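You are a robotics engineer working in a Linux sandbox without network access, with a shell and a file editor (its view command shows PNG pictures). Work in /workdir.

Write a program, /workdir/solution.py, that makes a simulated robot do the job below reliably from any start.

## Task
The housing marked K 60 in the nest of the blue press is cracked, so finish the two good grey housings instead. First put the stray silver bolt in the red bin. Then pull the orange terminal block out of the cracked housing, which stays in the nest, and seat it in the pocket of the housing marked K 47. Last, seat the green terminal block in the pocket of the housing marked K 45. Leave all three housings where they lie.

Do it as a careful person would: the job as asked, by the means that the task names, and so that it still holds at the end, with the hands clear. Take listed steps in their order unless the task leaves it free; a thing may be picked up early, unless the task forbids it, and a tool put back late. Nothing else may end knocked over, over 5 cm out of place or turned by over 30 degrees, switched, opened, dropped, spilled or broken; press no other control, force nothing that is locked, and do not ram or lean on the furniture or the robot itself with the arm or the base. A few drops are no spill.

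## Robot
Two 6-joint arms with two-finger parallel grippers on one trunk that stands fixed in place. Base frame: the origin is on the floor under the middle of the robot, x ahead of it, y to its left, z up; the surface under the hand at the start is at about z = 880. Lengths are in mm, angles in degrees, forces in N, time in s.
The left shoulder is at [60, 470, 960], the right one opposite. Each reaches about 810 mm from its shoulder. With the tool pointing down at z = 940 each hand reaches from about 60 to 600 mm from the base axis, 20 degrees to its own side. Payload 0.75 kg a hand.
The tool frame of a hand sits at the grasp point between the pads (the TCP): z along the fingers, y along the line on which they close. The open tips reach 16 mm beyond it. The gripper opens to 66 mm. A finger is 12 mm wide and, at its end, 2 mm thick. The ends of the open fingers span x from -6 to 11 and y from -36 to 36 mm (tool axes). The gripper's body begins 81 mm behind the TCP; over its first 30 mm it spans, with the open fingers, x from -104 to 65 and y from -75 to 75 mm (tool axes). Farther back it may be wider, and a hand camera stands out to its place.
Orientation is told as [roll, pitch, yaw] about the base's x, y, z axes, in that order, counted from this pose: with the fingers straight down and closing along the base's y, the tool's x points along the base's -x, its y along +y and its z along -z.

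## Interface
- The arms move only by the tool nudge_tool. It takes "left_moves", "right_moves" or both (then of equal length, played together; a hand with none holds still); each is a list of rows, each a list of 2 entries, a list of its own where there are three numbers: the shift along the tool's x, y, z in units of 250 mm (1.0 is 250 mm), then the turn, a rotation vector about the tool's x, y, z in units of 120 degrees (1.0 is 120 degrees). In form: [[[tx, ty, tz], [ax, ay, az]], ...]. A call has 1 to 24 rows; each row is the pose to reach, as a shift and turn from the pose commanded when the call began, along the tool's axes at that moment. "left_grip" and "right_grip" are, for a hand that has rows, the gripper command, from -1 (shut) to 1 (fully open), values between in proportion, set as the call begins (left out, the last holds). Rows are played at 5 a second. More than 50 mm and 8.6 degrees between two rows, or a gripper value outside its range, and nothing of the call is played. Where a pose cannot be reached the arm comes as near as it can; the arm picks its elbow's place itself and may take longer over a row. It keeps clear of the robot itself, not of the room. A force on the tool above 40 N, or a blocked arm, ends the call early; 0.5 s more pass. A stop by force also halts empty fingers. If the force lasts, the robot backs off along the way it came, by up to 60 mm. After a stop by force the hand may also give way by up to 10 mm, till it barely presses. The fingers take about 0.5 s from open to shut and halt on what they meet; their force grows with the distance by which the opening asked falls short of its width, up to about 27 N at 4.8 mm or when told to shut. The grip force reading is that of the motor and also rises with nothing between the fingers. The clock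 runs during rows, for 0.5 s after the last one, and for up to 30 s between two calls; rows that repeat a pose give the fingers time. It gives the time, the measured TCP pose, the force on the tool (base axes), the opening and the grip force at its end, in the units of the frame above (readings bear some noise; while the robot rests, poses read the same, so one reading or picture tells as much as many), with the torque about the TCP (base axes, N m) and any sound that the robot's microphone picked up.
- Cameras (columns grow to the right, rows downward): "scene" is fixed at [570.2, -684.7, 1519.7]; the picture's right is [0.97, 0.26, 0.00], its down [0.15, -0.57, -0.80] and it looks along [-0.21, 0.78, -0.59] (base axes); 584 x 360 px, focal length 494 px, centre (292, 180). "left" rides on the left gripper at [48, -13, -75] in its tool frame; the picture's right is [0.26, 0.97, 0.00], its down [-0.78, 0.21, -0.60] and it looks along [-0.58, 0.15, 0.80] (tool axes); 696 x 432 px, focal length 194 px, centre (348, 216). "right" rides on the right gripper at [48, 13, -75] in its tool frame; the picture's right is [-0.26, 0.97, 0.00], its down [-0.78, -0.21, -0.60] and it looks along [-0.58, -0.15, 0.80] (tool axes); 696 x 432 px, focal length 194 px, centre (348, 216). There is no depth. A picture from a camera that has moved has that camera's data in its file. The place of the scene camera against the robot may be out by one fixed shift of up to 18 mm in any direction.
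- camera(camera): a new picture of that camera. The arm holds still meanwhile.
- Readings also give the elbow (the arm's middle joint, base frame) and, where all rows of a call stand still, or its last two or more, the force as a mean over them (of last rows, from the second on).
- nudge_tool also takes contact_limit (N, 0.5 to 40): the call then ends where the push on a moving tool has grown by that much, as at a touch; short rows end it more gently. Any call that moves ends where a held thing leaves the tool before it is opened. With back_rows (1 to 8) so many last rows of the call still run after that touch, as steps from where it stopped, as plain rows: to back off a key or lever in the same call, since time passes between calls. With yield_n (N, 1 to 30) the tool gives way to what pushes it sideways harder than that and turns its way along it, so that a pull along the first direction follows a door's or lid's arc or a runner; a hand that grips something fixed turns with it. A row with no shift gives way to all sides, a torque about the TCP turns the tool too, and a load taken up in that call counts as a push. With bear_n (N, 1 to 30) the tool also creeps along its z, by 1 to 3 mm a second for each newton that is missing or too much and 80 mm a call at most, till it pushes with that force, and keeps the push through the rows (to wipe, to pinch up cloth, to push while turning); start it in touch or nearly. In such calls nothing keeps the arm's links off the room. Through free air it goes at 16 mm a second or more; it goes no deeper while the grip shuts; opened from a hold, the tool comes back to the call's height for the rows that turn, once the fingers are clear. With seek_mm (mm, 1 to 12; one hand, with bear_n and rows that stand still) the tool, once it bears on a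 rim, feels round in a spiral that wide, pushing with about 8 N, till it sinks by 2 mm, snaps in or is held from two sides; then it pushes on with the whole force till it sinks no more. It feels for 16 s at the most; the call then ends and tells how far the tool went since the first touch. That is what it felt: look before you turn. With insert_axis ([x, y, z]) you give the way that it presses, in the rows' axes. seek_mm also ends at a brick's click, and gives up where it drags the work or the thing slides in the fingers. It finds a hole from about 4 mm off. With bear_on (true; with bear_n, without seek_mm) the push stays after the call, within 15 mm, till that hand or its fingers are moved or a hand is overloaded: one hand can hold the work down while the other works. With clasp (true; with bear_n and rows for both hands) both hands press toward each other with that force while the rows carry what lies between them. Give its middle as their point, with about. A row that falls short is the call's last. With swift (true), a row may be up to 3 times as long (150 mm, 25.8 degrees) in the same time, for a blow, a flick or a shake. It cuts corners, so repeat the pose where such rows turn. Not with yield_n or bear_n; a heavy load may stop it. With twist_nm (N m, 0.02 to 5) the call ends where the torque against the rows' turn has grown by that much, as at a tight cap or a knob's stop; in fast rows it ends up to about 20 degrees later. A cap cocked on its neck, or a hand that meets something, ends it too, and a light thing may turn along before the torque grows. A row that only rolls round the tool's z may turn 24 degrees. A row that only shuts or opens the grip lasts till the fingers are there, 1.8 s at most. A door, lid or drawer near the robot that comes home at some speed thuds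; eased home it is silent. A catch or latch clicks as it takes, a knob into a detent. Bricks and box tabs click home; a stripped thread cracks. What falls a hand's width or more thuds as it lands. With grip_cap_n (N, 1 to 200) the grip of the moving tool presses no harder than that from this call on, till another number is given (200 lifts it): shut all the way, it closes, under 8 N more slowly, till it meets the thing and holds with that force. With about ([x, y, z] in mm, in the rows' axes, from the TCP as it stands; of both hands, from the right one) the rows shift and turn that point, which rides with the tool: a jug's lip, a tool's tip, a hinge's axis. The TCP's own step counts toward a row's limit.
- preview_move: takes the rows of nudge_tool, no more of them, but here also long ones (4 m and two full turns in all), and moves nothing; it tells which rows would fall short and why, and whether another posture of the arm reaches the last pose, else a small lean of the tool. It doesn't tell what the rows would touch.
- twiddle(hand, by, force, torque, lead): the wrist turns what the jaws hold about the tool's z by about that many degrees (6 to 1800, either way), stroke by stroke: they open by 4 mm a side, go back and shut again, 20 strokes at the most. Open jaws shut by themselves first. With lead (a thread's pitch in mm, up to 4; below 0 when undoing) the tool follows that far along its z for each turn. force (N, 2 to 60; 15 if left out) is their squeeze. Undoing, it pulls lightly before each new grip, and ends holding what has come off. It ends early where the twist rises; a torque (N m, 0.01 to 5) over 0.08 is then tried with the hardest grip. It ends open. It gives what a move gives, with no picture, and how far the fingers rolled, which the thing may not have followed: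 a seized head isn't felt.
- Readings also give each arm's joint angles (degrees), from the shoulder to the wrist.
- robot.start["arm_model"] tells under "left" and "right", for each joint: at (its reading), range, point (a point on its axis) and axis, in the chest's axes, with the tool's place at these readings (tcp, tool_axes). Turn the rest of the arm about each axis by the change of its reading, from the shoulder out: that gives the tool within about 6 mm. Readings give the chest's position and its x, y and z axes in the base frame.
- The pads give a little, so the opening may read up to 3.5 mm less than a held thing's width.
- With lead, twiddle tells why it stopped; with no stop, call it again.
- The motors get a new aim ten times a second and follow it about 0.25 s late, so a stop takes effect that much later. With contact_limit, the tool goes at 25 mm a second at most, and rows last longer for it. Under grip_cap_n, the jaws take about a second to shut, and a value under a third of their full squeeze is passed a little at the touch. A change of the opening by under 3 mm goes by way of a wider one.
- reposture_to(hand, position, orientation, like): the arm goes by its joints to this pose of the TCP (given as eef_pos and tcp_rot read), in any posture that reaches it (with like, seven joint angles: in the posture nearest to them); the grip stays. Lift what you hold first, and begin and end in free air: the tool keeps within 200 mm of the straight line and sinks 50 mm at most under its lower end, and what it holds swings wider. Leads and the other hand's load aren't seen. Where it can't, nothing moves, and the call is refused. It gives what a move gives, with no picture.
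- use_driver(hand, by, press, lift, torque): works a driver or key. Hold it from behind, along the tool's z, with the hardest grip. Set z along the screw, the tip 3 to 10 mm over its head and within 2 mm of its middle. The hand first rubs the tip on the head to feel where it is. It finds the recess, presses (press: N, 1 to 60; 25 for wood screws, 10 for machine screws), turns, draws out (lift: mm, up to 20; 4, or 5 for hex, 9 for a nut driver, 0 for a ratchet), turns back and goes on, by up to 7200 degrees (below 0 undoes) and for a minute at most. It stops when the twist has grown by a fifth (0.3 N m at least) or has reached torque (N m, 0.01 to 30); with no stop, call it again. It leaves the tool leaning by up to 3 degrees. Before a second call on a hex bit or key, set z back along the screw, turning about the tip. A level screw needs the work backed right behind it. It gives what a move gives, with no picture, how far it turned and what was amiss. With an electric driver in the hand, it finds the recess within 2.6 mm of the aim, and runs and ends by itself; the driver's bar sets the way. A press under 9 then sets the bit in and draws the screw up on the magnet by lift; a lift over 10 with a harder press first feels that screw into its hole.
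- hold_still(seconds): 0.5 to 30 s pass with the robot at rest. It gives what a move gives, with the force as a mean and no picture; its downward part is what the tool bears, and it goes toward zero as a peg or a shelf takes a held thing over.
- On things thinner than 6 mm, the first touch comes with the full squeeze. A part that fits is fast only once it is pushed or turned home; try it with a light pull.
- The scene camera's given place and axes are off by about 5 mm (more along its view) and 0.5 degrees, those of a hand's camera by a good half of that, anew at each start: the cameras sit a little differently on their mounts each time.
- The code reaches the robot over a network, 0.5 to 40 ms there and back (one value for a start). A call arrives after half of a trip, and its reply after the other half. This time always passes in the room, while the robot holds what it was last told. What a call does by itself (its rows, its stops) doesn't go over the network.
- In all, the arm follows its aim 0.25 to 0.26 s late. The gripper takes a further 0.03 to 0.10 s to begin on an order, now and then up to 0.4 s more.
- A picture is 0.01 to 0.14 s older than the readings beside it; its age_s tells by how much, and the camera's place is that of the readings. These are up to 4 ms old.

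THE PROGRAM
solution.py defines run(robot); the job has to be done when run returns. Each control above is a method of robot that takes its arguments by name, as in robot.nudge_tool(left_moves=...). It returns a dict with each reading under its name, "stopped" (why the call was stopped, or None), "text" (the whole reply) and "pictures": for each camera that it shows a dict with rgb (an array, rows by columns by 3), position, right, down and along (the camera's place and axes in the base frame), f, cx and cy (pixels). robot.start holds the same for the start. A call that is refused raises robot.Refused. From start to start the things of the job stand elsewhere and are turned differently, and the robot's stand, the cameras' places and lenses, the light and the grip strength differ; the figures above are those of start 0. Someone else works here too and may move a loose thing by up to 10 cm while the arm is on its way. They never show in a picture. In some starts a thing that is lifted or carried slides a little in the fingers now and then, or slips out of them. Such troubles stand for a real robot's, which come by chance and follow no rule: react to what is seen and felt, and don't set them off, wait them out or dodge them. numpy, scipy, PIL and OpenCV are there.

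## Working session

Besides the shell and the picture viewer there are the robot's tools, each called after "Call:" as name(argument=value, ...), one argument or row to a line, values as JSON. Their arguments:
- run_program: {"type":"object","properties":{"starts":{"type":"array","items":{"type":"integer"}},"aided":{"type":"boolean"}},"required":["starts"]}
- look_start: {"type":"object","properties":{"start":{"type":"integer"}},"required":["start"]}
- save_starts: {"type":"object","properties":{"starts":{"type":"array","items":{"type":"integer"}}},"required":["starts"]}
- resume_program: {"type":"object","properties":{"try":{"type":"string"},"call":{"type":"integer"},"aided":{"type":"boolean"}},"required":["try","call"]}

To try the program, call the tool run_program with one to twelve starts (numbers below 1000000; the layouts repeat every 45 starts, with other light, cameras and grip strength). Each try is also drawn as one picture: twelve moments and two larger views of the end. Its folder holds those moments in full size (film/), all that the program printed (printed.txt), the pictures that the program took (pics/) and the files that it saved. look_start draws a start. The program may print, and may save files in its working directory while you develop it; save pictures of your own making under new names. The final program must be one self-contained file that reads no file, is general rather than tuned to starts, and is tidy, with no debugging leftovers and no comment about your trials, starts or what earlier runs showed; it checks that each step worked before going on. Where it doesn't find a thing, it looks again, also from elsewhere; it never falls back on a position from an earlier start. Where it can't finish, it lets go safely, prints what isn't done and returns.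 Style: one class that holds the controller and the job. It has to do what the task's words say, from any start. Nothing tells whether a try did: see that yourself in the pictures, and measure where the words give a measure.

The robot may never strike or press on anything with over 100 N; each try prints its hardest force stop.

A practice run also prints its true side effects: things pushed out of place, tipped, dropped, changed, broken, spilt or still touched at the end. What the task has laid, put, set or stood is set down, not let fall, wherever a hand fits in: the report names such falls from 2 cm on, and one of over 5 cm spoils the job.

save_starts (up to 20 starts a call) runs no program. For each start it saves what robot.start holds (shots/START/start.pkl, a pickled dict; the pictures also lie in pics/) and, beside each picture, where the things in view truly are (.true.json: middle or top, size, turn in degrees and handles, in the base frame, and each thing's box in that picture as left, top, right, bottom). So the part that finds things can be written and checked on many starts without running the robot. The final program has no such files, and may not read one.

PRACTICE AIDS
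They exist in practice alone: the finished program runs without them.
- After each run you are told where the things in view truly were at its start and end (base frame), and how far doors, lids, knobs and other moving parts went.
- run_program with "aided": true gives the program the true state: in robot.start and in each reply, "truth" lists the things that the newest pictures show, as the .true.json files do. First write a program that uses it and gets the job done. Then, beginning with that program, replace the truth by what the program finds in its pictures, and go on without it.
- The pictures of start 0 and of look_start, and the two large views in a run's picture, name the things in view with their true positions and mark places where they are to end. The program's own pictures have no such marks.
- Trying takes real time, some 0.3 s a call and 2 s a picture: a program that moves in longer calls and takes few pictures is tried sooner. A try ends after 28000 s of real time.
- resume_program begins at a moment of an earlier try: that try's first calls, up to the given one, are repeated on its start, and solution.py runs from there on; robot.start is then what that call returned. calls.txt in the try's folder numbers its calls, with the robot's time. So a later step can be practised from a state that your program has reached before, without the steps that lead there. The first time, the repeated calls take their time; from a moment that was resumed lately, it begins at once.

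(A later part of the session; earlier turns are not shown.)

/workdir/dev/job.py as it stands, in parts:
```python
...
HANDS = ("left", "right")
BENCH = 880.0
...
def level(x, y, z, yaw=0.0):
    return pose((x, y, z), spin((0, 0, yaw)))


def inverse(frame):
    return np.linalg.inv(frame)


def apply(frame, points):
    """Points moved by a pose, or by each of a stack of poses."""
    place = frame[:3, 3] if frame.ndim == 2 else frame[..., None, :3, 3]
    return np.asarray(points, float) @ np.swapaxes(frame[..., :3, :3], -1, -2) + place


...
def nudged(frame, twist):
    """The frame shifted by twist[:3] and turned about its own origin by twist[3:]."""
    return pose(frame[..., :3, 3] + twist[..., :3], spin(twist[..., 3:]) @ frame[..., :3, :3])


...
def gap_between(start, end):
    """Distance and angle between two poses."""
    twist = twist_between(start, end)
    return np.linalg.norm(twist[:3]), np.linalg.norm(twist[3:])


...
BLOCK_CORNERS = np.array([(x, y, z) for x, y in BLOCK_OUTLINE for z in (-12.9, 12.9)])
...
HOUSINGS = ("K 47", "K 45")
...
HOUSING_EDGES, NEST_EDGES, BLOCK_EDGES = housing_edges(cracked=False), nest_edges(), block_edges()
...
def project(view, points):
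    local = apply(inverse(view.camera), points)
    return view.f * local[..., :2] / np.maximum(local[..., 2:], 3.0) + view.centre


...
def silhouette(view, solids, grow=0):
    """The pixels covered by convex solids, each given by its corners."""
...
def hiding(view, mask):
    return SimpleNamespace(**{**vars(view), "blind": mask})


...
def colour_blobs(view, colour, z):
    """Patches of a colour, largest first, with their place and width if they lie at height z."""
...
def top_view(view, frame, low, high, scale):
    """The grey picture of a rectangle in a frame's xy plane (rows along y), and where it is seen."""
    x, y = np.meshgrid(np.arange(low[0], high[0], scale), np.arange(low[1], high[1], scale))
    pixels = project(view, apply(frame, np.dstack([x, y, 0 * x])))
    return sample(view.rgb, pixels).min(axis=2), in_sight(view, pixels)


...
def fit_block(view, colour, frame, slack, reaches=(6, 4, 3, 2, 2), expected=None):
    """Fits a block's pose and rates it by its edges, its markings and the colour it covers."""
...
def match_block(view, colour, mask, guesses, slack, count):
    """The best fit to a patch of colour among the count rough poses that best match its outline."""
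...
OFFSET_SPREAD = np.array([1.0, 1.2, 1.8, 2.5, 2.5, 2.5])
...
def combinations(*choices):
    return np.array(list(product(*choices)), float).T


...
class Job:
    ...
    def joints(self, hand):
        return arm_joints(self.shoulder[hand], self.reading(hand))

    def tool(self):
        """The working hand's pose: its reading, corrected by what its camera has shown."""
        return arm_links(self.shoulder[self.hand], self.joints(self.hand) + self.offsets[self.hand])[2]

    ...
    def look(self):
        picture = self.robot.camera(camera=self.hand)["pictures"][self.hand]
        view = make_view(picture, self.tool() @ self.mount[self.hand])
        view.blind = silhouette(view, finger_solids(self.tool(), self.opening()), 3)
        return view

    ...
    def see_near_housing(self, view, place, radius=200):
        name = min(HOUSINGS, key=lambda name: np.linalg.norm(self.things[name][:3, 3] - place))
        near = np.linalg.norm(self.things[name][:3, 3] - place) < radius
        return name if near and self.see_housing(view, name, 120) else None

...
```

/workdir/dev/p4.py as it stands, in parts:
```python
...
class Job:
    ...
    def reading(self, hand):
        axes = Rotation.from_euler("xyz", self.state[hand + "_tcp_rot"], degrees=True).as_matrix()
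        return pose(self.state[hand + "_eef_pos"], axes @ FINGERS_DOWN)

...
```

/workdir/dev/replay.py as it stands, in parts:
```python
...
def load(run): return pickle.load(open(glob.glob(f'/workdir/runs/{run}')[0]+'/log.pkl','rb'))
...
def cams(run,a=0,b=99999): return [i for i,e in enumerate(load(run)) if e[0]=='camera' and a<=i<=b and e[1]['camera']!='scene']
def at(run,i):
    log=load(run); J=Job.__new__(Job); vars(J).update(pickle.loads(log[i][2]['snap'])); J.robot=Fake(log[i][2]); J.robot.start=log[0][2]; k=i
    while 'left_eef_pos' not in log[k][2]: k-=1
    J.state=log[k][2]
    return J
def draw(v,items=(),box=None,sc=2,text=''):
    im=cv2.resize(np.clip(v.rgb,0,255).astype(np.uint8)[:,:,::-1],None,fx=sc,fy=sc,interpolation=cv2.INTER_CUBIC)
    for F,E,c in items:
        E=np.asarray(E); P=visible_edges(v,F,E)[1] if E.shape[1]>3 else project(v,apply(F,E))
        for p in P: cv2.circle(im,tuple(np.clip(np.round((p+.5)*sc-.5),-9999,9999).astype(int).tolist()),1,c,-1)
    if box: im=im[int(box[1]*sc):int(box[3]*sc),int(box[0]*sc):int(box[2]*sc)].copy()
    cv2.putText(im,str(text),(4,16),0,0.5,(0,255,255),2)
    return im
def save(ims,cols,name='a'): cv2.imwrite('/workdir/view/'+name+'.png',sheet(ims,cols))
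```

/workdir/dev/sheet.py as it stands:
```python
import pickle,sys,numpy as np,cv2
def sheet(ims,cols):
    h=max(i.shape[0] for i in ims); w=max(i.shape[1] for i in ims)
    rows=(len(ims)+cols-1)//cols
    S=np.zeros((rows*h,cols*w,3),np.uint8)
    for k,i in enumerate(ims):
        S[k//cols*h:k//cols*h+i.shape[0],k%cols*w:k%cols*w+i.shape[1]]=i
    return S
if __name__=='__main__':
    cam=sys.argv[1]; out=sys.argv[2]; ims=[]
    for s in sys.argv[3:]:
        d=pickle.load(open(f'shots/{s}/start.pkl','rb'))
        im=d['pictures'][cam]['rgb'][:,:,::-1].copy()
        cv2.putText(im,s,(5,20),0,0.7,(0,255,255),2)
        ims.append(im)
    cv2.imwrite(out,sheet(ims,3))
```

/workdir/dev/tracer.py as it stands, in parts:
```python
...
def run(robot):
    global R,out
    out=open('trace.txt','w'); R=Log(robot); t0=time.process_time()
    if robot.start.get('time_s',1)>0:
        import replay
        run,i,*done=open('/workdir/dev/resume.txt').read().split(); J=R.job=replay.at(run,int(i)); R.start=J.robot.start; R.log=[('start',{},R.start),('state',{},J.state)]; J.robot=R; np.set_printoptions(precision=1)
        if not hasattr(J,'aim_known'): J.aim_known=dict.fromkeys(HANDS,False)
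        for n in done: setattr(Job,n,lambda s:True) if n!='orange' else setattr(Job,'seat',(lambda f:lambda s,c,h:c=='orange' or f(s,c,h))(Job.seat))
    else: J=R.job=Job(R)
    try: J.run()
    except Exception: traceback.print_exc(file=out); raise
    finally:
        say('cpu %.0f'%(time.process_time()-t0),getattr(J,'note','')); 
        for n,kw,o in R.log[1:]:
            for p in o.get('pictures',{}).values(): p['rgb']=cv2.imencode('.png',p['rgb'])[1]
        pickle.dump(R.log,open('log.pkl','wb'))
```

View /workdir/runs/019_start0/film.png

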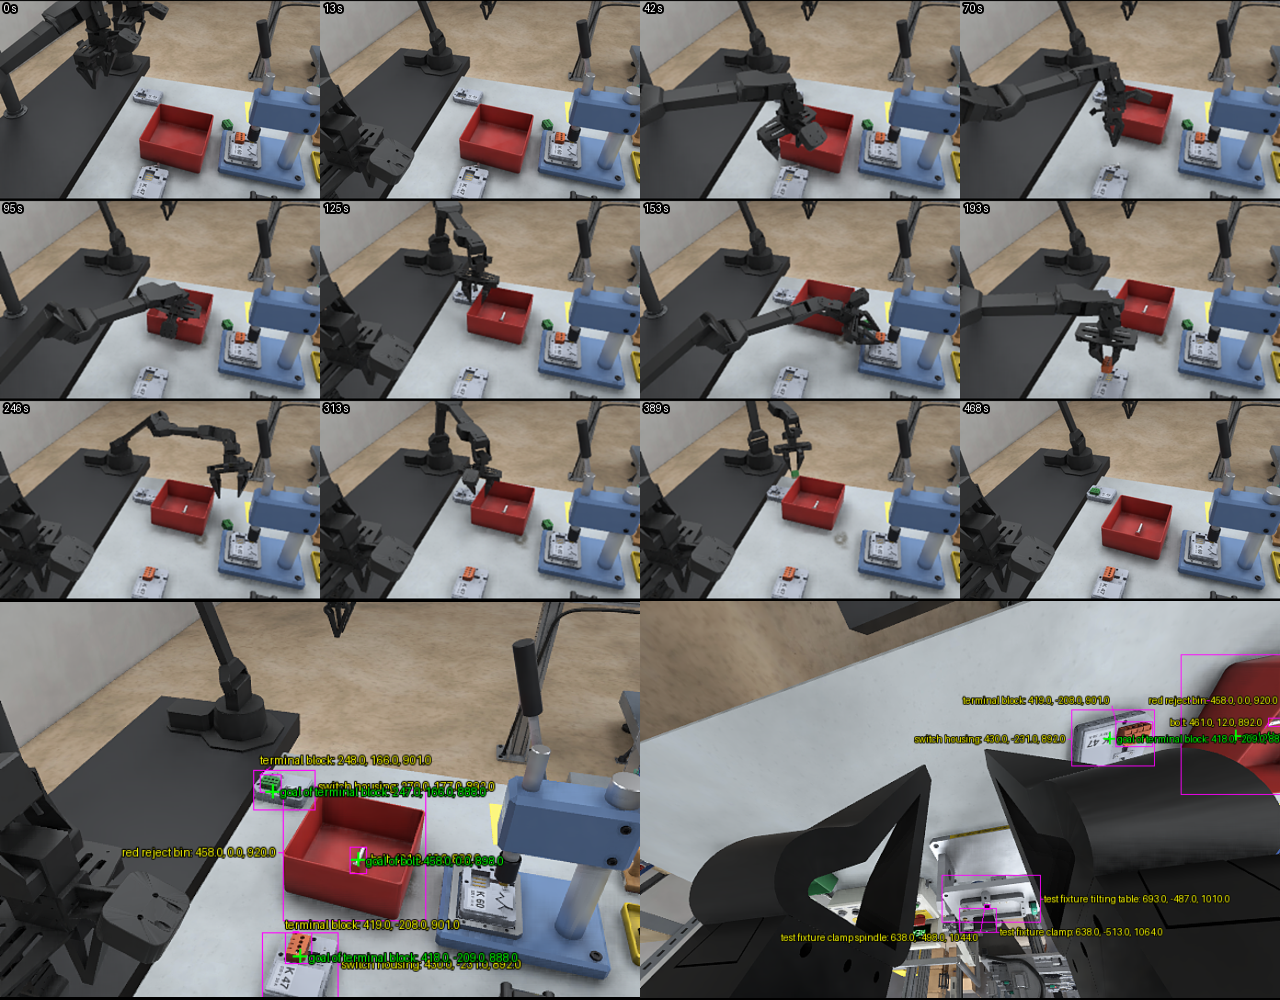

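```bash
cd /workdir; for r in runs/019_*; do echo $r $(stat -c '%w | %y' $r/trace.txt | cut -c12-19,48-58) $(tail -1 $r/trace.txt) $(du -sh $r | cut -f1); done; df -h . | tail -1; dev/tr 019_start0 146 177
```

```text
runs/019_start0 20:14:332 20:28:47. 330 cpu 29 92M
runs/019_start12 20:14:332 20:24:12. 244 cpu 20 77M
runs/019_start21 20:14:332 22:03:13. 2107 cpu 615 674M
runs/019_start9 20:14:332 20:21:41. 160 cpu 19 53M
/dev/vda        252G  3.7G   78G   5% /
146 travel <313 -470 1125.8 y180 t180> err [-2.7 -0.4 5. ] q [ 1 -9 85 1 103 -1]
148 travel <585 90 1010.4 y150 t150> err [ 0.6 -2.4 -8.2] q [-37 57 23 2 69 -7]
150 find_block -> {pose=<622 77 892.6 y-59 t1> share=0.77 count=89 marks=22.68 cover=0.93 score=2.08 sure=True}
150 see_block True <622 77 892.7 y-59 t0> [0.77 89 22]
150 > pick green (green) t=222
150 best_grasp green (green) -> {hand=left pose=<-11 4 19.6 y158 t125> opening=47.93 cost=16.25}
150 make_room green {hand=left pose=<-12 0 18.2 y-0 t145> opening=40.60 cost=0.32} 16.25 (green) -> False
151 !! nudge_tool ['stopped in row 10 (left hand): the force on the tool passed its limit at 40 N (the readings are from after the stop); the commanded pose is now the me
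152 XX travel stopped in row 10 (left hand): the force on the tool passed its limit at 40 N (the readings are from after the stop); the commanded pose is now the measured
153 > seat green K 45 t=228
153 > find_loose_block green t=228
154 !! nudge_tool ['stopped in row 8 (left hand): the force on the tool passed its limit at 40 N (the readings are from after the stop); the commanded pose is now the mea
155 XX travel stopped in row 8 (left hand): the force on the tool passed its limit at 40 N (the readings are from after the stop); the commanded pose is now the measured 
155 > seat green K 45 t=232
155 > find_loose_block green t=232
156 !! nudge_tool ['stopped in row 3 (left hand): the force on the tool passed its limit at 40 N (the readings are from after the stop); the commanded pose is now the mea
157 XX travel stopped in row 3 (left hand): the force on the tool passed its limit at 40 N (the readings are from after the stop); the commanded pose is now the measured 
157 > seat green K 45 t=235
157 > find_loose_block green t=235
158 !! nudge_tool ['stopped in row 3 (left hand): the force on the tool passed its limit at 40 N (the readings are from after the stop); the commanded pose is now the mea
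159 XX travel stopped in row 3 (left hand): the force on the tool passed its limit at 40 N (the readings are from after the stop); the commanded pose is now the measured 
159 > seat green K 45 t=238
159 > find_loose_block green t=238
160 travel <591 95 1010.4 y150 t150> err [-0.8 -1. 1.8] q [-36 57 22 2 69 -6]
161 find_block -> {pose=<622 77 893.1 y-59 t1> share=0.79 count=91 marks=27.00 cover=0.94 score=2.18 sure=True}
161 see_block True <622 77 893.0 y-59 t1> [0.77 88 26]
161 > pick green (green) t=239
161 best_grasp green (green) -> {hand=left pose=<-13 5 15.7 y-22 t130> opening=47.93 cost=15.74}
161 make_room green {hand=left pose=<-12 0 18.2 y-0 t145> opening=40.60 cost=0.31} 15.74 (green) -> False
162 !! nudge_tool ['stopped in row 24 (left hand): the force on the tool passed its limit at 40 N (the readings are from after the stop); the commanded pose is now the me
163 XX travel stopped in row 24 (left hand): the force on the tool passed its limit at 40 N (the readings are from after the stop); the commanded pose is now the measured
163 > seat green K 45 t=247
163 > find_loose_block green t=247
164 !! nudge_tool ['stopped in row 14 (left hand): the force on the tool passed its limit at 40 N (the readings are from after the stop); the commanded pose is now the me
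165 XX travel stopped in row 14 (left hand): the force on the tool passed its limit at 40 N (the readings are from after the stop); the commanded pose is now the measured
165 > seat green K 45 t=252
165 > find_loose_block green t=252
166 !! nudge_tool ['stopped in row 8 (left hand): the force on the tool passed its limit at 40 N (the readings are from after the stop); the commanded pose is now the mea
167 XX travel stopped in row 8 (left hand): the force on the tool passed its limit at 40 N (the readings are from after the stop); the commanded pose is now the measured 
167 > seat green K 45 t=256
167 > find_loose_block green t=256
168 travel <590 95 1010.4 y150 t150> err [-1.7 -2.6 -0.2] q [-37 57 23 2 69 -7]
169 find_block -> {pose=<622 77 892.9 y-59 t1> share=0.77 count=88 marks=24.37 cover=0.94 score=2.11 sure=True}
169 see_block True <622 77 892.9 y-59 t1> [0.74 85 22]
169 > pick green (green) t=257
169 best_grasp green (green) -> {hand=left pose=<-13 5 15.7 y-22 t130> opening=47.93 cost=15.62}
169 make_room green {hand=left pose=<-12 0 18.2 y-0 t145> opening=40.60 cost=0.31} 15.62 (green) -> False
171 travel <614 125 988.5 y-82 t130> err [ 0.4 0.3 -2.9] q [ -20 60 30 -48 66 -110]
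172 TRUE cap screw [958 -41 889 -94 16]
172 see_block True <619 78 892.6 y-58 t1> [0.81 87 23]
172 best_grasp green (green) -> {hand=left pose=<-7 1 21.6 y170 t145> opening=43.93 cost=12.35}
172 make_room green {hand=left pose=<-12 0 18.2 y-0 t145> opening=40.60 cost=0.00} 12.35 (green) -> False
174 !! nudge_tool ['stopped in row 5 (left hand): the force on the tool passed its limit at 40 N (the readings are from after the stop); the commanded pose is now the mea
175 XX travel stopped in row 5 (left hand): the force on the tool passed its limit at 40 N (the readings are from after the stop); the commanded pose is now the measured 
175 > seat green K 45 t=275
175 > find_loose_block green t=275
176 !! nudge_tool ['stopped in row 11 (left hand): the force on the tool passed its limit at 40 N (the readings are from after the stop); the commanded pose is now the me
177 XX travel stopped in row 11 (left hand): the force on the tool passed its limit at 40 N (the readings are from after the stop); the commanded pose is now the measured
177 > seat green K 45 t=280
177 > find_loose_block green t=280
```

```bash
cd /workdir/dev; cat > t16.py <<'EOF'
from replay import *
L=load('019_start0'); J=at('019_start0',150)
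for i in range(148,178):
    n,kw,o=L[i]
    if n=='camera': continue
    J.state=o
    print(i,n[:5],len(kw.get('left_moves',[])),'STOP' if o['stopped'] else '',J.joints('left').round(),np.round(o['left_eef_pos']),np.round(o['left_contact_force']),o['time_s'])
EOF
python3 t16.py | sed 's/  */ /g'
```

```text
148 nudge 3 [-37. 57. 23. 2. 69. -7.] [ 586. 80. 1003.] [-28. 21. -9.] 220.3
149 nudge 2 [-37. 58. 22. 2. 69. -7.] [ 587. 79. 1003.] [-26. 21. -9.] 221.5
151 nudge 17 STOP [-29. 61. 21. -24. 72. 29.] [595. 92. 989.] [17. -7. 6.] 224.6
152 hold_ 0 [-29. 61. 21. -23. 72. 29.] [595. 92. 988.] [16. -8. 5.] 226.1
153 nudge 5 [-29. 61. 15. -23. 78. 27.] [ 587. 94. 1020.] [ 16. -10. -1.] 227.7
154 nudge 8 STOP [-36. 58. 21. 1. 70. -6.] [ 592. 85. 1013.] [-14. 10. -7.] 230.3
155 hold_ 0 [-36. 58. 21. 1. 70. -6.] [ 592. 85. 1013.] [-12. 9. -6.] 231.8
156 nudge 3 STOP [-36. 57. 22. 2. 70. -6.] [ 592. 85. 1010.] [-12. 9. -7.] 233.1
157 hold_ 0 [-36. 57. 22. 2. 69. -6.] [ 592. 85. 1010.] [-12. 8. -5.] 234.6
158 nudge 3 STOP [-36. 57. 22. 2. 69. -7.] [ 591. 86. 1010.] [-4. 2. -2.] 236.3
159 hold_ 0 [-36. 57. 22. 2. 69. -6.] [ 591. 86. 1011.] [-4. 4. -2.] 237.8
160 nudge 3 [-36. 57. 22. 2. 69. -6.] [ 591. 86. 1013.] [-7. 5. -9.] 239.0
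162 nudge 24 STOP [-24. 60. 21. -33. 71. -88.] [ 607. 107. 1009.] [15. -6. 5.] 245.5
163 hold_ 0 [-24. 60. 22. -33. 71. -88.] [ 607. 107. 1009.] [-11. 5. -4.] 247.1
164 nudge 17 STOP [-33. 59. 19. -10. 72. -35.] [ 593. 88. 1010.] [ 18. -12. 8.] 250.2
165 hold_ 0 [-33. 59. 19. -11. 72. -35.] [ 593. 88. 1011.] [-18. 10. -7.] 251.8
166 nudge 8 STOP [-37. 57. 23. 2. 69. -7.] [ 590. 85. 1010.] [-9. 8. -5.] 254.6
167 hold_ 0 [-37. 57. 23. 2. 69. -7.] [ 590. 85. 1011.] [-8. 5. -5.] 256.1
168 nudge 3 [-37. 57. 23. 2. 69. -7.] [ 590. 85. 1011.] [-7. 4. -9.] 257.3
170 nudge 24 [-24. 60. 21. -34. 72. -87.] [ 608. 109. 1011.] [ 30. -14. 5.] 263.3
171 nudge 11 [ -20. 60. 30. -48. 66. -110.] [619. 121. 990.] [ 35. -13. 3.] 266.0
173 nudge 24 [-26. 62. 18. -27. 72. 23.] [ 610. 102. 1007.] [-19. 10. -5.] 271.8
174 nudge 5 STOP [-27. 61. 20. -25. 70. 44.] [610. 100. 995.] [-6. 2. -2.] 273.7
175 hold_ 0 [-27. 61. 20. -25. 70. 44.] [610. 100. 995.] [ 5. -2. 2.] 275.2
176 nudge 11 STOP [-37. 55. 26. 2. 67. -6.] [ 586. 83. 1011.] [-5. 2. -3.] 278.5
177 hold_ 0 [-37. 55. 26. 2. 67. -6.] [ 586. 83. 1011.] [-5. 2. -2.] 280.0
```

```bash
cd /workdir; dev/tr 019_start21 8 62 travel; cd dev; python3 - <<'EOF'
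import pickle
L=pickle.load(open('/workdir/runs/019_start21/log.pkl','rb'))
pickle.dump(L[:200],open('/workdir/runs/019_start21/log.pkl','wb'))
EOF
cat > t17.py <<'EOF'
from replay import *
import sys
run=sys.argv[1]; ims=[]
for i in cams(run,int(sys.argv[2]),int(sys.argv[3])):
    J=at(run,i); v=J.look()
    t=[x for x in load(run)[i][2].get('truth',[]) if x['name']=='bolt']
    if not t: continue
    c=np.clip(project(v,np.array(t[0]['centre'])),(80,60),(616,372))
    ims.append(draw(v,[],(c[0]//1-80,c[1]//1-60,c[0]//1+80,c[1]//1+60),2,i))
save(ims[:16],4)
EOF
python3 t17.py 019_start21 10 52
```

```text
 8 TRUE batch card [720 190 880 -86 0]
 8 TRUE cracked housing [670 -50 922 -90 0]
 8 TRUE ink pad [900 230 888 -90 0]
 8 TRUE rubber stamp [910 90 919 -90 0]
 8 name_housing <525 238 900.0 y40 t0> -> [-6.7 19.1 0.1]
 8 > park t=22
 12 name_housing <431 -219 900.0 y-90 t0> -> [-23.4 7.5 0.2]
 12 > bin_bolt t=32
 12 > find_stray_bolt t=32
 19 find_bolt -> ([ 411. -173. 903. 258.4 32.6],0.74)
 19 > pick bolt (bolt) t=45
 19 best_grasp bolt (bolt) -> {hand=right pose=<21 0 5.1 y180 t147> opening=28.00 cost=0.90}
 21 see_bolt True <412 -174 903.0 y-102 t32> [0.83 243 107]
 21 best_grasp bolt (bolt) -> {hand=right pose=<21 0 5.1 y-180 t148> opening=28.00 cost=0.46}
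 23 move <409 -188 968.5 y78 t180> 15 err [-0.1 0.1 -1.9] q [ 39 31 70 0 77 141]
 24 see_bolt True <411 -176 903.1 y-99 t31> [0.80 191 77]
 25 move <408 -191 943.2 y81 t178> 15 err [-0.7 0.7 -1.2] q [ 38 31 75 1 71 136]
 26 see_bolt True <410 -178 903.2 y-97 t31> [0.80 180 74]
 27 move <408 -193 928.3 y83 t179> 15 err [-0.2 -1.3 -1.8] q [ 38 31 77 1 68 133]
 28 see_bolt True <410 -178 903.1 y-96 t32> [0.79 188 74]
 29 move <409 -193 918.5 y84 t180> 5 err [-1.7 -0.5 -2. ] q [ 38 32 78 0 67 134]
 30 see_bolt True <410 -179 902.9 y-94 t32> [0.79 177 74]
 31 move <409 -194 918.3 y86 t179> 5 err [ 1.3 -0.2 0.5] q [ 38 32 78 0 67 132]
 32 see_bolt True <411 -179 902.9 y-95 t31> [0.76 171 68]
 34 !! nudge_tool ['stopped in row 9 (right hand): the held thing left the tool; the commanded pose is now the measured one']
 35 XX bin_bolt bolt: slipped out of the fingers
 35 > bin_bolt t=64
 35 > find_stray_bolt t=64
 38 TRUE bolt [ 422 -164 908 104 94]
 43 find_bolt -> ([ 506.1 -119.2 910.9 323.6 31.3],0.19)
 45 TRUE cap screw [901 -45 889 -90 16]
 45 TRUE cap screw [921 -51 889 -91 16]
 50 find_bolt -> ([ 438.8 -181.6 896.1 183.3 -16.5],0.19)
 57 find_bolt -> ([288.6 -62.5 891.7 -7.8 -7.4],0.23)
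 61 see_housing False <415 -207 899.9 y-88 t0> [0.00 0 0]
```

View /workdir/view/a.png

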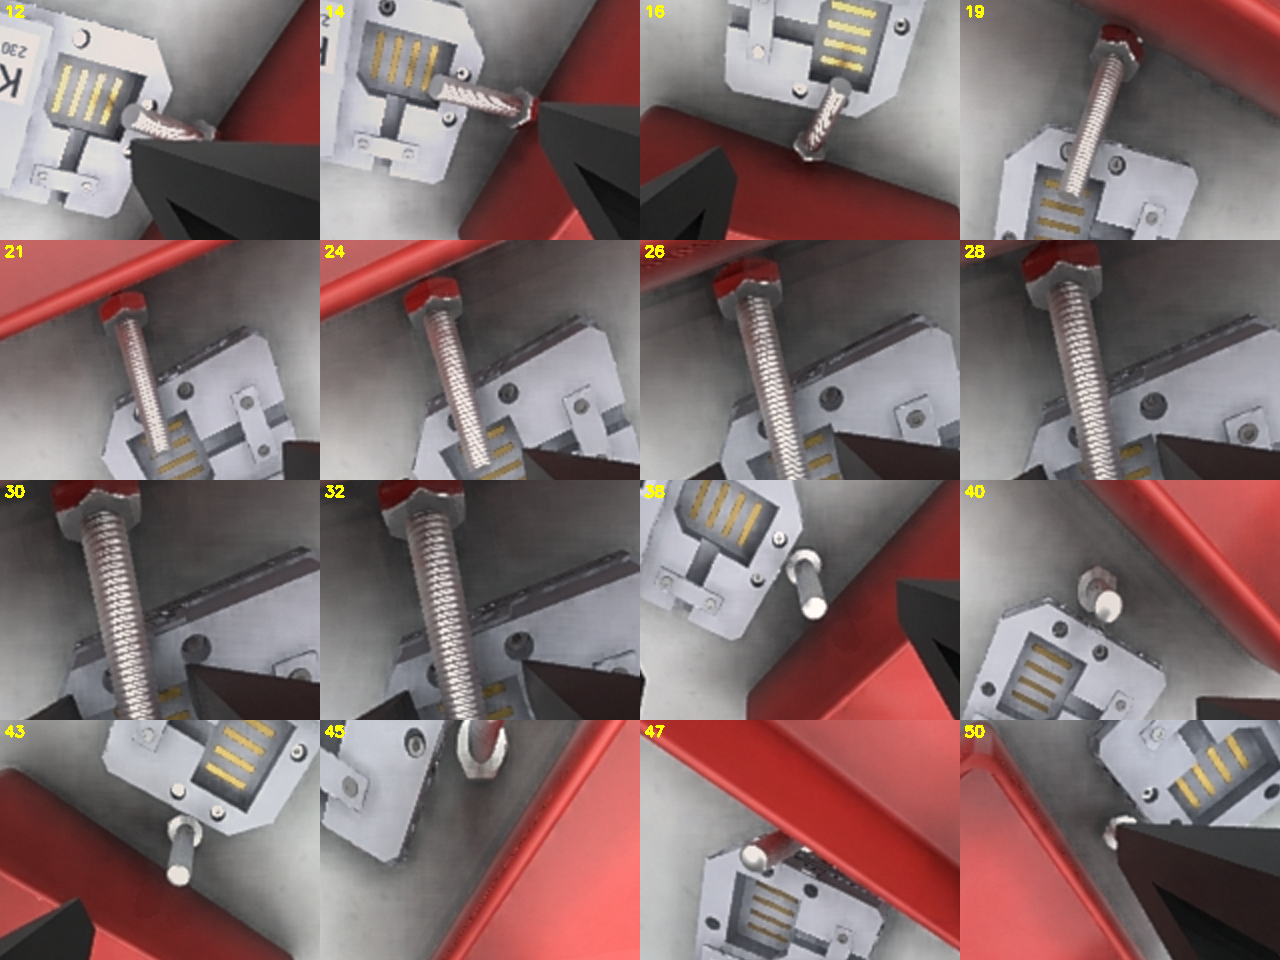

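```bash
cd /workdir; for r in 019_start12 019_start0; do grep -B4 "XX misfit" runs/$r/trace.txt | grep -v TRUE| sed 's/  */ /g' | cut -c1-150; done; cd dev; cat > t18.py <<'EOF'
from replay import *
import sys
ims=[]
for a in sys.argv[1:]:
    run,i=a.split(':'); J=at(run,int(i)); v=J.look(); it=[(J.things[h],HOUSING_EDGES,(0,255,255)) for h in HOUSINGS]
    if J.held: it.append((J.tool()@J.held.pose,BLOCK_EDGES,(255,0,255)))
    ims.append(draw(v,it,(140,20,560,420),1,a))
save(ims,3)
EOF
python3 t18.py 019_start0:233 019_start0:266 019_start12:$(grep "XX misfit" ../runs/019_start12/trace.txt | awk '{print $1}')
```

```text
134 see_housing True <419 -207 900.1 y-90 t0> [0.79 103 29]
134 misfit K 47 -> [-0.2 0.3 1.3 0.2 0.5 0. ]
135 sink 3 -> None
136 see_held_block False [ 4.5 0.4 20.4 178. 0.1 -21.1] [0.35 37 -2]
136 XX misfit K 47: block and pocket are not both in sight
231 see_housing True <243 173 899.8 y-4 t0> [0.25 16 3]
231 misfit K 45 130 -> [ 18.3 -13.6 59.6 -0.9 -0.7 -0.3]
232 travel <222 175 980.6 y176 t145> err [-1.1 -0.7 6.2] q [-80 2 110 36 61 -92]
233 see_held_block False [ 8.6 -0.4 24.3 0.5 -145.7 -0.1] [0.50 54 12]
233 XX misfit K 45: block and pocket are not both in sight
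--
266 see_held_block False [ 13.2 -0. 25.3 -0.7 -100.4 0.3] [0.51 32 0]
266 XX misfit K 45: block and pocket are not both in sight
```

View /workdir/view/a.png

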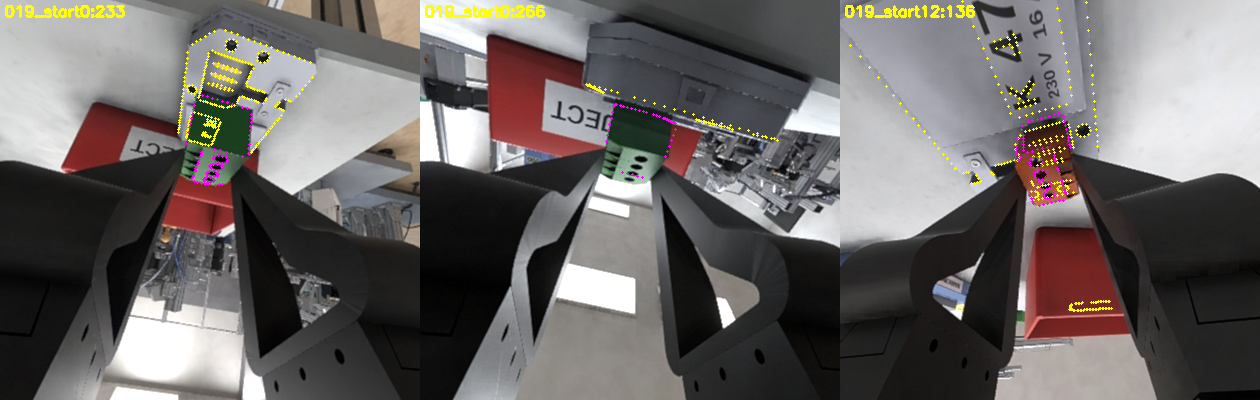

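```bash
cd /workdir; dev/tr 019_start0 234 266 | cut -c1-130; for r in 019_start12 019_start9; do echo $r; grep "misfit\|depth_in\|> insert" runs/$r/trace.txt | sed 's/  */ /g; s/misfit K 4. //' | cut -c1-70 | paste -sd' ' ; done
```

```text
234 > seat green K 45 t=356
234 > insert K 45 t=356
235 travel <222 175 980.6 y176 t145> err [-1. 0.7 0.5] q [-80 3 111 37 61 -93]
236 see_held_block True [ 8.6 -0.3 24.8 0.7 -145.5 0.2] [0.57 61 15]
236 misfit K 45 130 -> [-14.3 -0.1 55.3 -0.5 0.1 -0. ]
237 move <236 174 952.0 y177 t145> err [-0.6 -0.5 2.9] q [-78 6 113 39 55 -95]
238 see_held_block True [ 8.6 -0.3 24.9 0.8 -145.5 0.2] [0.62 66 13]
238 misfit K 45 15 -> [-0.5 -0.7 28.7 -0.4 0.1 -0.3]
239 move <235 174 942.2 y177 t145> 6 err [ 0.7 -1.6 0.6] q [-78 7 114 40 53 -97]
240 see_held_block True [ 8.7 -0.3 24.7 0.8 -145.5 0.2] [0.64 69 12]
240 misfit K 45 -> [ 0.7 -1.8 16.3 -0.5 -0. -0.3]
241 move <235 174 942.3 y177 t145> 6 err [-0.9 -0.1 -0.3] q [-78 7 114 40 53 -97]
242 see_held_block True [ 8.8 -0.4 24.5 0.6 -145.4 0. ] [0.59 63 11]
242 misfit K 45 -> [-1.2 -0. 15.8 -0.2 0.4 0.3]
243 move <235 174 942.1 y177 t145> 6 err [-0.9 0.2 -0.2] q [-78 7 114 40 54 -96]
244 see_held_block True [ 8.9 -0.5 24.2 0.5 -145.4 -0.1] [0.65 70 17]
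244 misfit K 45 -> [-1.4 -0. 16. -0. 0.4 -0.1]
245 move <236 174 941.9 y176 t145> 6 err [ 0.2 -0. -0.2] q [-78 7 114 40 54 -96]
246 see_held_block True [ 9. -0.5 24.2 0.4 -145.4 -0.3] [0.60 64 13]
246 misfit K 45 -> [ 0.1 -0.1 15.7 0. -0. -0.1]
248 see_held_block True [ 8.9 -0.4 24.4 0.7 -145.3 -0.1] [0.62 66 13]
248 misfit K 45 -> [ 2. -2.3 12.3 -0.2 -0.4 -0.6]
248 depth_in K 45 -> -0.47
249 move <236 174 941.9 y177 t145> 6 err [-0.4 0.9 2.3] q [-78 7 114 40 54 -96]
250 see_held_block True [ 9. -0.5 24.1 0.4 -145.2 -0.3] [0.58 62 13]
250 misfit K 45 -> [-0.6 0.6 18. -0.4 0.3 0.2]
252 see_held_block True [ 7.4 -0.2 24.8 -0.8 -136.5 1.8] [0.47 50 2]
252 misfit K 45 -> [2.6 0.2 7.7 1.6 8.9 1.2]
252 depth_in K 45 -> 0.91
253 move <230 175 939.9 y176 t136> 6 err [0.7 0.5 3.2] q [ -83 7 119 53 54 -111]
254 see_held_block True [ 8.6 -0.3 24.7 0.9 -145.7 0.6] [0.55 59 12]
254 misfit K 45 -> [-1.6 0.1 18.4 -1. -9.5 -1.6]
255 move <236 174 942.1 y177 t146> 6 err [ 0.5 0.4 -2.2] q [-77 8 114 40 53 -97]
256 see_held_block True [ 9. -0.5 24. 0.3 -145.3 -0.1] [0.59 63 15]
256 misfit K 45 -> [ 0.1 0.9 14.3 -0.4 0.1 0.2]
257 move <237 173 941.7 y177 t145> 6 err [-0.6 0.8 -2. ] q [-78 8 114 40 53 -97]
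258 see_held_block True [ 9.1 -0.5 24. 0.3 -145.3 -0.1] [0.56 60 13]
258 misfit K 45 -> [-0.5 0.9 14.1 0.2 0.3 -0. ]
259 move <237 173 941.7 y176 t145> 6 err [ 0.3 -0.6 0.7] q [-78 8 114 40 54 -97]
260 see_held_block True [ 8.9 -0.5 24.3 0.6 -145.3 -0. ] [0.58 62 11]
260 misfit K 45 -> [ 0.6 -0.9 16.6 -0. -0. -0.2]
262 see_held_block True [ 9. -0.5 24.3 0.4 -145.2 -0.1] [0.63 67 20]
262 misfit K 45 -> [ 0.4 0.1 9.4 -0.2 -0.1 0.2]
262 depth_in K 45 -> 2.48
264 see_held_block True [ 13.2 -0. 25.3 -0.7 -100.4 0.3] [0.45 52 10]
264 misfit K 45 -> [-2.4 0.1 1.7 -0.3 44.8 1.1]
264 depth_in K 45 -> -6.51
265 move <221 174 934.5 y175 t100> 6 err [-0.6 -1.4 0.6] q [ -97 27 124 81 80 -150]
266 TRUE bolt [420 139 892 90 60]
266 TRUE red reject bin [417 127 920 -95 0]
266 TRUE switch housing [270 177 892 -4 0]
266 see_held_block False [ 13.2 -0. 25.3 -0.7 -100.4 0.3] [0.51 32 0]
266 XX misfit K 45: block and pocket are not both in sight
019_start12
107 > insert K 47 t=152 109 130 -> [ 7.6 -0.5 58.9 0.8 0.6 -0.6] 111 15 -> [ 1.6 -0.5 28.8 -0.1 -1.6 -0.3] 113 -> [ 1.6 1.3 15.5 -0.3 0.3 0.1] 115 -> [ 0.8 0.6 17.4 0.2 0.8 0.1] 117 -> [ 2.5 -0.5 15.5 -0.1 -0.6 0. ] 119 -> [-0.3 -0.5 15.9 -0.2 0.4 -0.2] 121 -> [-0.6 0.6 12.4 0.5 1. 0.7] 121 depth_in K 47 -> -0.81 123 -> [ 0.1 0.3 15.3 0.3 0.7 0.2] 125 -> [-0. 0.4 12.4 0.4 0.5 0.3] 125 depth_in K 47 -> -0.72 127 -> [-0.7 0.2 16.2 0.3 0.6 0.2] 129 -> [ 0.3 -0.3 8.3 0.1 -0.3 -0.1] 129 depth_in K 47 -> 3.61 131 -> [ 0.3 -0.5 3.8 -0.7 -0.4 -0.1] 131 depth_in K 47 -> 7.94 134 -> [-0.2 0.3 1.3 0.2 0.5 0. ] 136 XX misfit K 47: block and pocket are not both in sight 137 > insert K 47 t=176 139 130 -> [ 6.3 -0.9 55.8 0.5 0.4 -0.4] 141 15 -> [-1. 0.3 24.7 0.5 0.2 0. ] 143 -> [ 0.6 0.2 16.4 -0.5 -0.3 0.1] 145 -> [ 0.1 -0.7 8.6 -0.2 -0.1 0.2] 145 depth_in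 K 47 -> 3.27 147 -> [ 0.2 -0.7 5.5 0.1 -0. -0. ] 147 depth_in K 47 -> 6.42 150 -> [ 0.2 -0.9 1.7 -0. 0. 0.2] 152 -> [-0.2 -0.7 1.3 0.3 -0.2 0. ] 154 -> [-0.2 -0.7 1.3 0.1 -0.4 0. ] 206 > insert K 45 t=246 208 130 -> [ 4.3 1.5 53.8 0.6 0.2 -1.6] 210 15 -> [ 1.2 -1.7 22.9 0.2 -0.1 0.4] 212 -> [ 0.3 0.2 13.3 0.5 -0.1 -0.2] 214 -> [ 0.2 -0.4 6.8 0.6 -0.5 -0.1] 214 depth_in K 45 -> 4.93 216 -> [ 0.1 -0.2 4.7 0.6 -0.4 0. ] 216 depth_in K 45 -> 7.11 219 -> [-0.4 0.3 1.2 0.2 -0.1 -0.2]
019_start9
 93 > insert K 47 t=147  95 130 -> [-1.7 1.7 52.9 -0.2 -0.2 -0. ]  97 15 -> [ 0.1 1.1 26.7 0.1 0.2 -0. ]  99 -> [ 1.6 -0.7 13. -0.3 -0.6 -0.2] 101 -> [-1. 1.1 17.6 -0. -0.7 0. ] 103 -> [-0.1 -0.1 13.2 -0.1 0.1 0.1] 105 -> [ 0.3 0.7 5.5 -0.1 -0.5 0.1] 105 depth_in K 47 -> 6.35 107 -> [ 0.7 -0.6 3.9 -0.3 -0.7 -0.2] 107 depth_in K 47 -> 7.76 110 -> [ 0.2 0.3 1.8 0.7 -0. 0.1] 112 -> [ 0.6 0.4 2.1 0.8 -0.2 -0.1] 114 -> [ 0.6 0.4 2.1 1. -0.3 -0.2] 140 > insert K 45 t=195 143 130 -> [ 1.9 -4.6 55.2 -0.3 0.5 0.9] 145 15 -> [ 1.6 -1.4 25.5 -0.4 0.5 0.3] 147 -> [ 0.2 -0.3 15.8 -0.6 -0.5 -0.1] 149 -> [ 0.2 -0.3 8.7 0. 0.7 0.8] 149 depth_in K 45 -> 3.11 151 -> [ 0. -0. 5.4 -0.5 -0. -0.6] 151 depth_in K 45 -> 6.47 154 -> [ 0.4 -0.1 0.8 0.5 0.3 0.3]
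```

```bash
cd /workdir/dev; cat > ed.py <<'EOF'
"""tiny edit helper: with ed('p4.py') as e: e.rep(a,b); e.between(a,b,new)"""
class ed:
    def __init__(s,f): s.f='/workdir/dev/'+f; s.s=open(s.f).read()
    def __enter__(s): return s
    def __exit__(s,t,*a):
        if t is None: open(s.f,'w').write(s.s)
    def rep(s,a,b,n=1):
        assert s.s.count(a)==1 or (n==0 and a in s.s),(s.s.count(a),a)
        s.s=s.s.replace(a,b)
    def between(s,a,b,new):
        i=s.s.index(a); j=s.s.index(b,i+1); s.s=s.s[:i]+new+s.s[j:]
EOF
python3 - <<'EOF'
from ed import ed
with ed('replay.py') as e:
    e.rep('''    return J
''','''    if not hasattr(J,'offsets'):
        J.offsets={h:np.zeros(6) for h in HANDS}; J.doubt={h:np.diag(OFFSET_SPREAD**2) for h in HANDS}
        if J.hand: ch=J.tool()@inverse(nudged(J.reading(J.hand),J.bias[J.hand])); J.things={k:ch@f for k,f in J.things.items()}
    return J
''')
EOF
cat > t19.py <<'EOF'
from replay import *
rows=[]
for run in '013_start8 014_start8 017_start8 019_start0 019_start12 019_start9'.split():
    for i in cams(run):
        J=at(run,i)
        if not J.held or J.held.name not in('orange','green'): continue
        view=J.look(); colour=J.held.name; expected=J.tool()@J.held.pose
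        rim=max([f[2,3] for n,f in J.things.items() if n.startswith('K') and np.linalg.norm((f-expected)[:2,3])<8],default=0)
        solid=apply(expected,BLOCK_CORNERS)
        sunk=silhouette(view,[solid])&~silhouette(view,[np.c_[solid[:,:2],np.maximum(solid[:,2],rim+1.5)]])
        bare=hiding(view,cv2.dilate(np.uint8(sunk),np.ones((7,7),np.uint8))>0)
        fit=fit_block(bare,colour,expected,(3,3,3,4,4,4))
        near=silhouette(view,[apply(expected,1.6*BLOCK_CORNERS)])
        blobs=colour_blobs(hiding(view,~near),colour,expected[2,3])
        turns=combinations(range(-24,25,8),range(-60,61,8),range(-24,25,8)).T@J.tool()[:3,:3].T
        g=match_block(bare,colour,blobs[0].mask,nudged(expected,np.c_[0*turns,turns]),[8]*6,40) if blobs else fit
        d=gap_between(expected,fit.pose); e=gap_between(fit.pose,g.pose)
        rows.append((fit.share,fit.cover,fit.marks))
        if not fit.sure or d[1]>2.5 or e[1]>4:
            print(run[:3],run[9:],i,colour[0],'sunk%3.0f'%max(0,rim-solid[:,2].min()),'L %.2f %.2f %2.0f s%.2f d%.1f/%.1f'%(fit.share,fit.cover,fit.marks,fit.score,*d),'G %.2f %.2f %2.0f s%.2f d%.1f/%.1f'%(g.share,g.cover,g.marks,g.score,*e))
print(len(rows),np.percentile(rows,[2,10,50,90],axis=0))
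EOF
python3 t19.py
```

```text
013 8 337 o sunk  0 L 0.50 0.94 22 s1.81 d0.2/0.9 G 0.63 0.93 24 s1.96 d0.6/0.4
013 8 351 o sunk  3 L 0.56 0.88 15 s1.69 d1.5/6.5 G 0.65 0.88 17 s1.82 d0.8/1.0
013 8 353 o sunk  4 L 0.74 0.92 23 s2.05 d1.2/5.7 G 0.76 0.92 25 s2.10 d1.0/2.5
013 8 355 o sunk  8 L 0.65 0.95 18 s1.90 d2.0/11.8 G 0.75 0.95 22 s2.07 d1.4/5.5
013 8 360 o sunk  0 L 0.78 0.92 29 s2.18 d0.9/3.4 G 0.87 0.92 30 s2.29 d1.1/3.6
013 8 366 o sunk  0 L 0.80 0.94 25 s2.16 d0.9/3.3 G 0.88 0.94 30 s2.32 d0.3/1.5
013 8 368 o sunk  0 L 0.84 0.94 25 s2.19 d0.6/3.1 G 0.87 0.94 27 s2.26 d0.8/3.2
013 8 420 o sunk  0 L 0.79 0.94 24 s2.13 d0.6/1.5 G 0.85 0.94 29 s2.27 d1.6/6.5
013 8 613 o sunk  4 L 0.79 0.95 26 s2.18 d1.5/6.6 G 0.92 0.95 31 s2.38 d0.0/0.2
013 8 883 g sunk  2 L 0.83 0.97 31 s2.30 d0.6/2.6 G 0.87 0.97 32 s2.36 d0.0/0.1
013 8 1074 g sunk  2 L 0.73 0.89 26 s2.05 d1.0/4.2 G 0.85 0.89 26 s2.17 d0.3/0.6
013 8 1088 g sunk  2 L 0.65 0.93 17 s1.86 d1.2/4.3 G 0.68 0.93 20 s1.94 d0.1/0.5
013 8 1092 g sunk  0 L 0.59 0.95 17 s1.82 d0.9/3.0 G 0.79 0.91 24 s2.10 d1.6/6.0
013 8 1094 g sunk  0 L 0.64 0.93 24 s1.97 d1.6/5.1 G 0.76 0.95 25 s2.14 d1.3/4.6
013 8 1102 g sunk  0 L 0.60 0.95 16 s1.82 d1.6/5.6 G 0.72 0.96 22 s2.04 d0.4/1.4
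013 8 1106 g sunk  0 L 0.69 0.95 21 s2.00 d0.4/1.7 G 0.72 0.96 23 s2.05 d1.7/7.0
013 8 1114 g sunk  0 L 0.70 0.91 21 s1.96 d0.4/0.7 G 0.71 0.95 23 s2.03 d1.7/6.5
013 8 1125 g sunk  0 L 0.68 0.95 24 s2.04 d1.8/5.0 G 0.72 0.96 23 s2.06 d0.2/1.0
013 8 1127 g sunk  0 L 0.67 0.92 22 s1.96 d0.5/0.3 G 0.65 0.96 26 s2.04 d2.1/10.0
013 8 1131 g sunk  0 L 0.61 0.94 20 s1.88 d0.6/2.4 G 0.72 0.96 21 s2.03 d1.3/4.9
013 8 1135 g sunk  0 L 0.67 0.93 21 s1.95 d0.8/3.7 G 0.79 0.93 25 s2.14 d0.1/0.3
013 8 1139 g sunk  0 L 0.74 0.91 22 s2.01 d0.5/1.7 G 0.73 0.96 23 s2.06 d1.6/5.5
013 8 1143 g sunk  3 L 0.66 0.95 18 s1.91 d1.4/3.8 G 0.72 0.96 22 s2.04 d1.4/4.5
013 8 1145 g sunk  7 L 0.67 0.84 17 s1.79 d1.9/7.9 G 0.68 0.84 21 s1.87 d0.6/3.5
013 8 1193 g sunk  1 L 0.76 0.97 26 s2.16 d0.5/2.6 G 0.74 0.97 25 s2.14 d0.1/0.5
013 8 1276 g sunk  1 L 0.77 0.97 29 s2.22 d0.6/2.7 G 0.78 0.97 29 s2.23 d0.3/0.9
013 8 1329 g sunk  1 L 0.80 0.97 30 s2.26 d0.8/1.5 G 0.80 0.97 31 s2.29 d2.4/5.5
014 8 62 o sunk  0 L 0.49 0.89  3 s1.43 d3.0/5.3 G 0.66 0.95  7 s1.72 d1.8/6.5
014 8 114 o sunk  4 L 0.64 0.95 20 s1.93 d2.5/2.8 G 0.73 0.95 25 s2.10 d0.1/0.1
017 8 17 g sunk  0 L 0.68 0.95 24 s2.03 d1.6/2.3 G 0.83 0.95 26 s2.20 d0.8/6.0
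017 8 107 g sunk  0 L 0.70 0.88 22 s1.95 d1.7/5.1 G 0.76 0.90 23 s2.04 d0.6/2.4
017 8 111 g sunk  0 L 0.70 0.87 18 s1.86 d0.7/2.9 G 0.76 0.87 20 s1.96 d0.0/0.2
017 8 115 g sunk  1 L 0.66 0.90 17 s1.84 d0.6/4.0 G 0.71 0.90 17 s1.89 d0.1/0.4
017 8 119 g sunk  0 L 0.67 0.90 16 s1.84 d0.8/3.0 G 0.68 0.90 16 s1.84 d0.7/1.5
019 0 101 o sunk  0 L 0.66 0.93  7 s1.71 d2.8/4.2 G 0.72 0.93 11 s1.84 d0.1/0.4
019 0 233 g sunk  0 L 0.51 0.95  8 s1.61 d0.1/0.5 G 0.51 0.96 13 s1.70 d0.8/0.6
019 0 236 g sunk  0 L 0.53 0.96 10 s1.66 d0.6/0.7 G 0.55 0.97 18 s1.82 d0.5/0.7
019 0 242 g sunk  0 L 0.59 0.96 11 s1.74 d0.7/0.4 G 0.63 0.79  0 s1.43 d16.4/46.9
019 0 252 g sunk  5 L 0.51 0.97  6 s1.58 d0.4/0.7 G 0.59 0.97 14 s1.80 d0.4/0.3
019 0 254 g sunk  0 L 0.34 0.91  5 s1.33 d1.1/1.2 G 0.64 0.97 17 s1.90 d1.1/9.8
019 0 260 g sunk  0 L 0.54 0.96  8 s1.64 d0.7/0.7 G 0.61 0.96 14 s1.81 d0.1/0.3
019 0 266 g sunk  0 L 0.51 0.77  0 s1.28 d2.6/1.7 G 0.51 0.77  0 s1.28 d0.0/0.0
019 0 295 g sunk  0 L 0.63 0.95 14 s1.80 d5.7/2.6 G 0.68 0.95 14 s1.87 d0.2/0.3
019 12 83 o sunk  3 L 0.56 0.93  9 s1.65 d2.2/1.5 G 0.74 0.94 10 s1.86 d1.3/6.1
019 12 136 o sunk 11 L 0.64 0.91 16 s1.83 d0.5/0.3 G 0.34 0.91  5 s1.34 d2.7/27.0
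019 9 67 o sunk  0 L 0.53 0.92  1 s1.47 d1.5/4.2 G 0.69 0.96  9 s1.79 d0.9/7.6
019 9 154 g sunk 12 L 0.79 0.98 38 s2.40 d0.3/1.3 G 0.64 0.85  2 s1.52 d1.7/44.4
739 [[ 0.57  0.88 12.4 ]
 [ 0.64  0.92 18.55]
 [ 0.77  0.95 26.32]
 [ 0.87  0.97 31.38]]
```

```bash
cd /workdir/dev; grep -h "stopped in row" ../runs/0*/trace.txt ../runs/0*/printed.txt | sed 's/.*stopped in row [0-9]* ([a-z ]*)//' | cut -c1-200 | sort | uniq -c | head
cat > t20.py <<'EOF'
from replay import *
def standing(views,place,reach):
    low=place[:2]-reach-8; radius=np.hypot(*np.mgrid[-8:9,-8:9]); ring=np.float32(np.abs(radius-7)<1); maps=[]
    for view in views:
        grey,seen=top_view(view,level(0,0,BENCH+H),low,low+2*reach+16.5,1.0)
        shade=np.log(grey+30)
        halves=[cv2.filter2D(shade,-1,k/k.sum()) for k in (np.rot90(np.triu(ring)*np.triu(ring)[::-1],n) for n in range(4))]
        maps.append((cv2.erode(shade,np.uint8(radius<3.1))-np.sort(halves,axis=0)[2])*cv2.erode(np.uint8(seen),np.uint8(radius<5)))
    sc=np.min(maps,axis=0); r,c=np.unravel_index(sc.argmax(),sc.shape)
    return low+(c,r),sc.max(),np.array(maps)[:,r,c]
for H in (56,58,60):
  for run,calls in (('019_start21',(38,40,43)),('019_start21',(14,16,19)),('019_start0',cams('019_start0',12,18)),('019_start12',cams('019_start12',12,19)[:3]),('019_start9',cams('019_start9',12,19)[:3]),('019_start21',(45,47,50)),('019_start21',cams('019_start21',51,57)),('019_start21',cams('019_start21',58,66)[:3])):
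    vs=[]
    for i in calls:
        J=at(run,i); v=J.look(); J.see_near_housing(v,J.tool()[:3,3]); vs.append(v)
    if H==58 or calls[0]==38: print(H,run,calls,*standing(vs,J.tool()[:3,3],130))
EOF
python3 t20.py
```

```text
     18 : the force on the tool passed its limit at 40 N (the readings are from after the stop); the commanded pose is now the measured one
     11 : the force on the tool passed its limit at 40 N (the readings are from after the stop); the commanded pose is now the measured one']
      1 : the force on the tool passed its limit at 45 N (the readings are from after the stop); the commanded pose is now the measured one']
      5 : the held thing left the tool; the commanded pose is now the measured one']
56 019_start21 (38, 40, 43) [ 413.22 -166.05] 0.5669489 [0.73 0.57 0.93]
58 019_start21 (38, 40, 43) [ 412.22 -166.05] 0.6266217 [0.7  0.63 0.78]
58 019_start21 (14, 16, 19) [ 272.44 -354.13] 0.0 [ 0.  0. -0.]
58 019_start0 [13, 15, 18] [ 283.46 -356.81] 0.0 [ 0.  0. -0.]
58 019_start12 [13, 15, 18] [ 396.59 -196.47] 0.004284382 [0.1  0.   0.03]
58 019_start9 [12, 14, 17] [446.38 -92.57] 0.018941402 [0.02 0.02 0.08]
58 019_start21 (45, 47, 50) [ 459.79 -166.2 ] 0.01678896 [0.03 0.02 0.03]
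58 019_start21 [52, 54, 57] [ 413.66 -165.01] 0.4675684 [0.74 0.94 0.47]
58 019_start21 [59, 61, 64] [386.77  74.46] 0.009135723 [0.02 0.01 0.15]
60 019_start21 (38, 40, 43) [ 412.22 -167.05] 0.4343462 [0.78 0.43 0.71]
```

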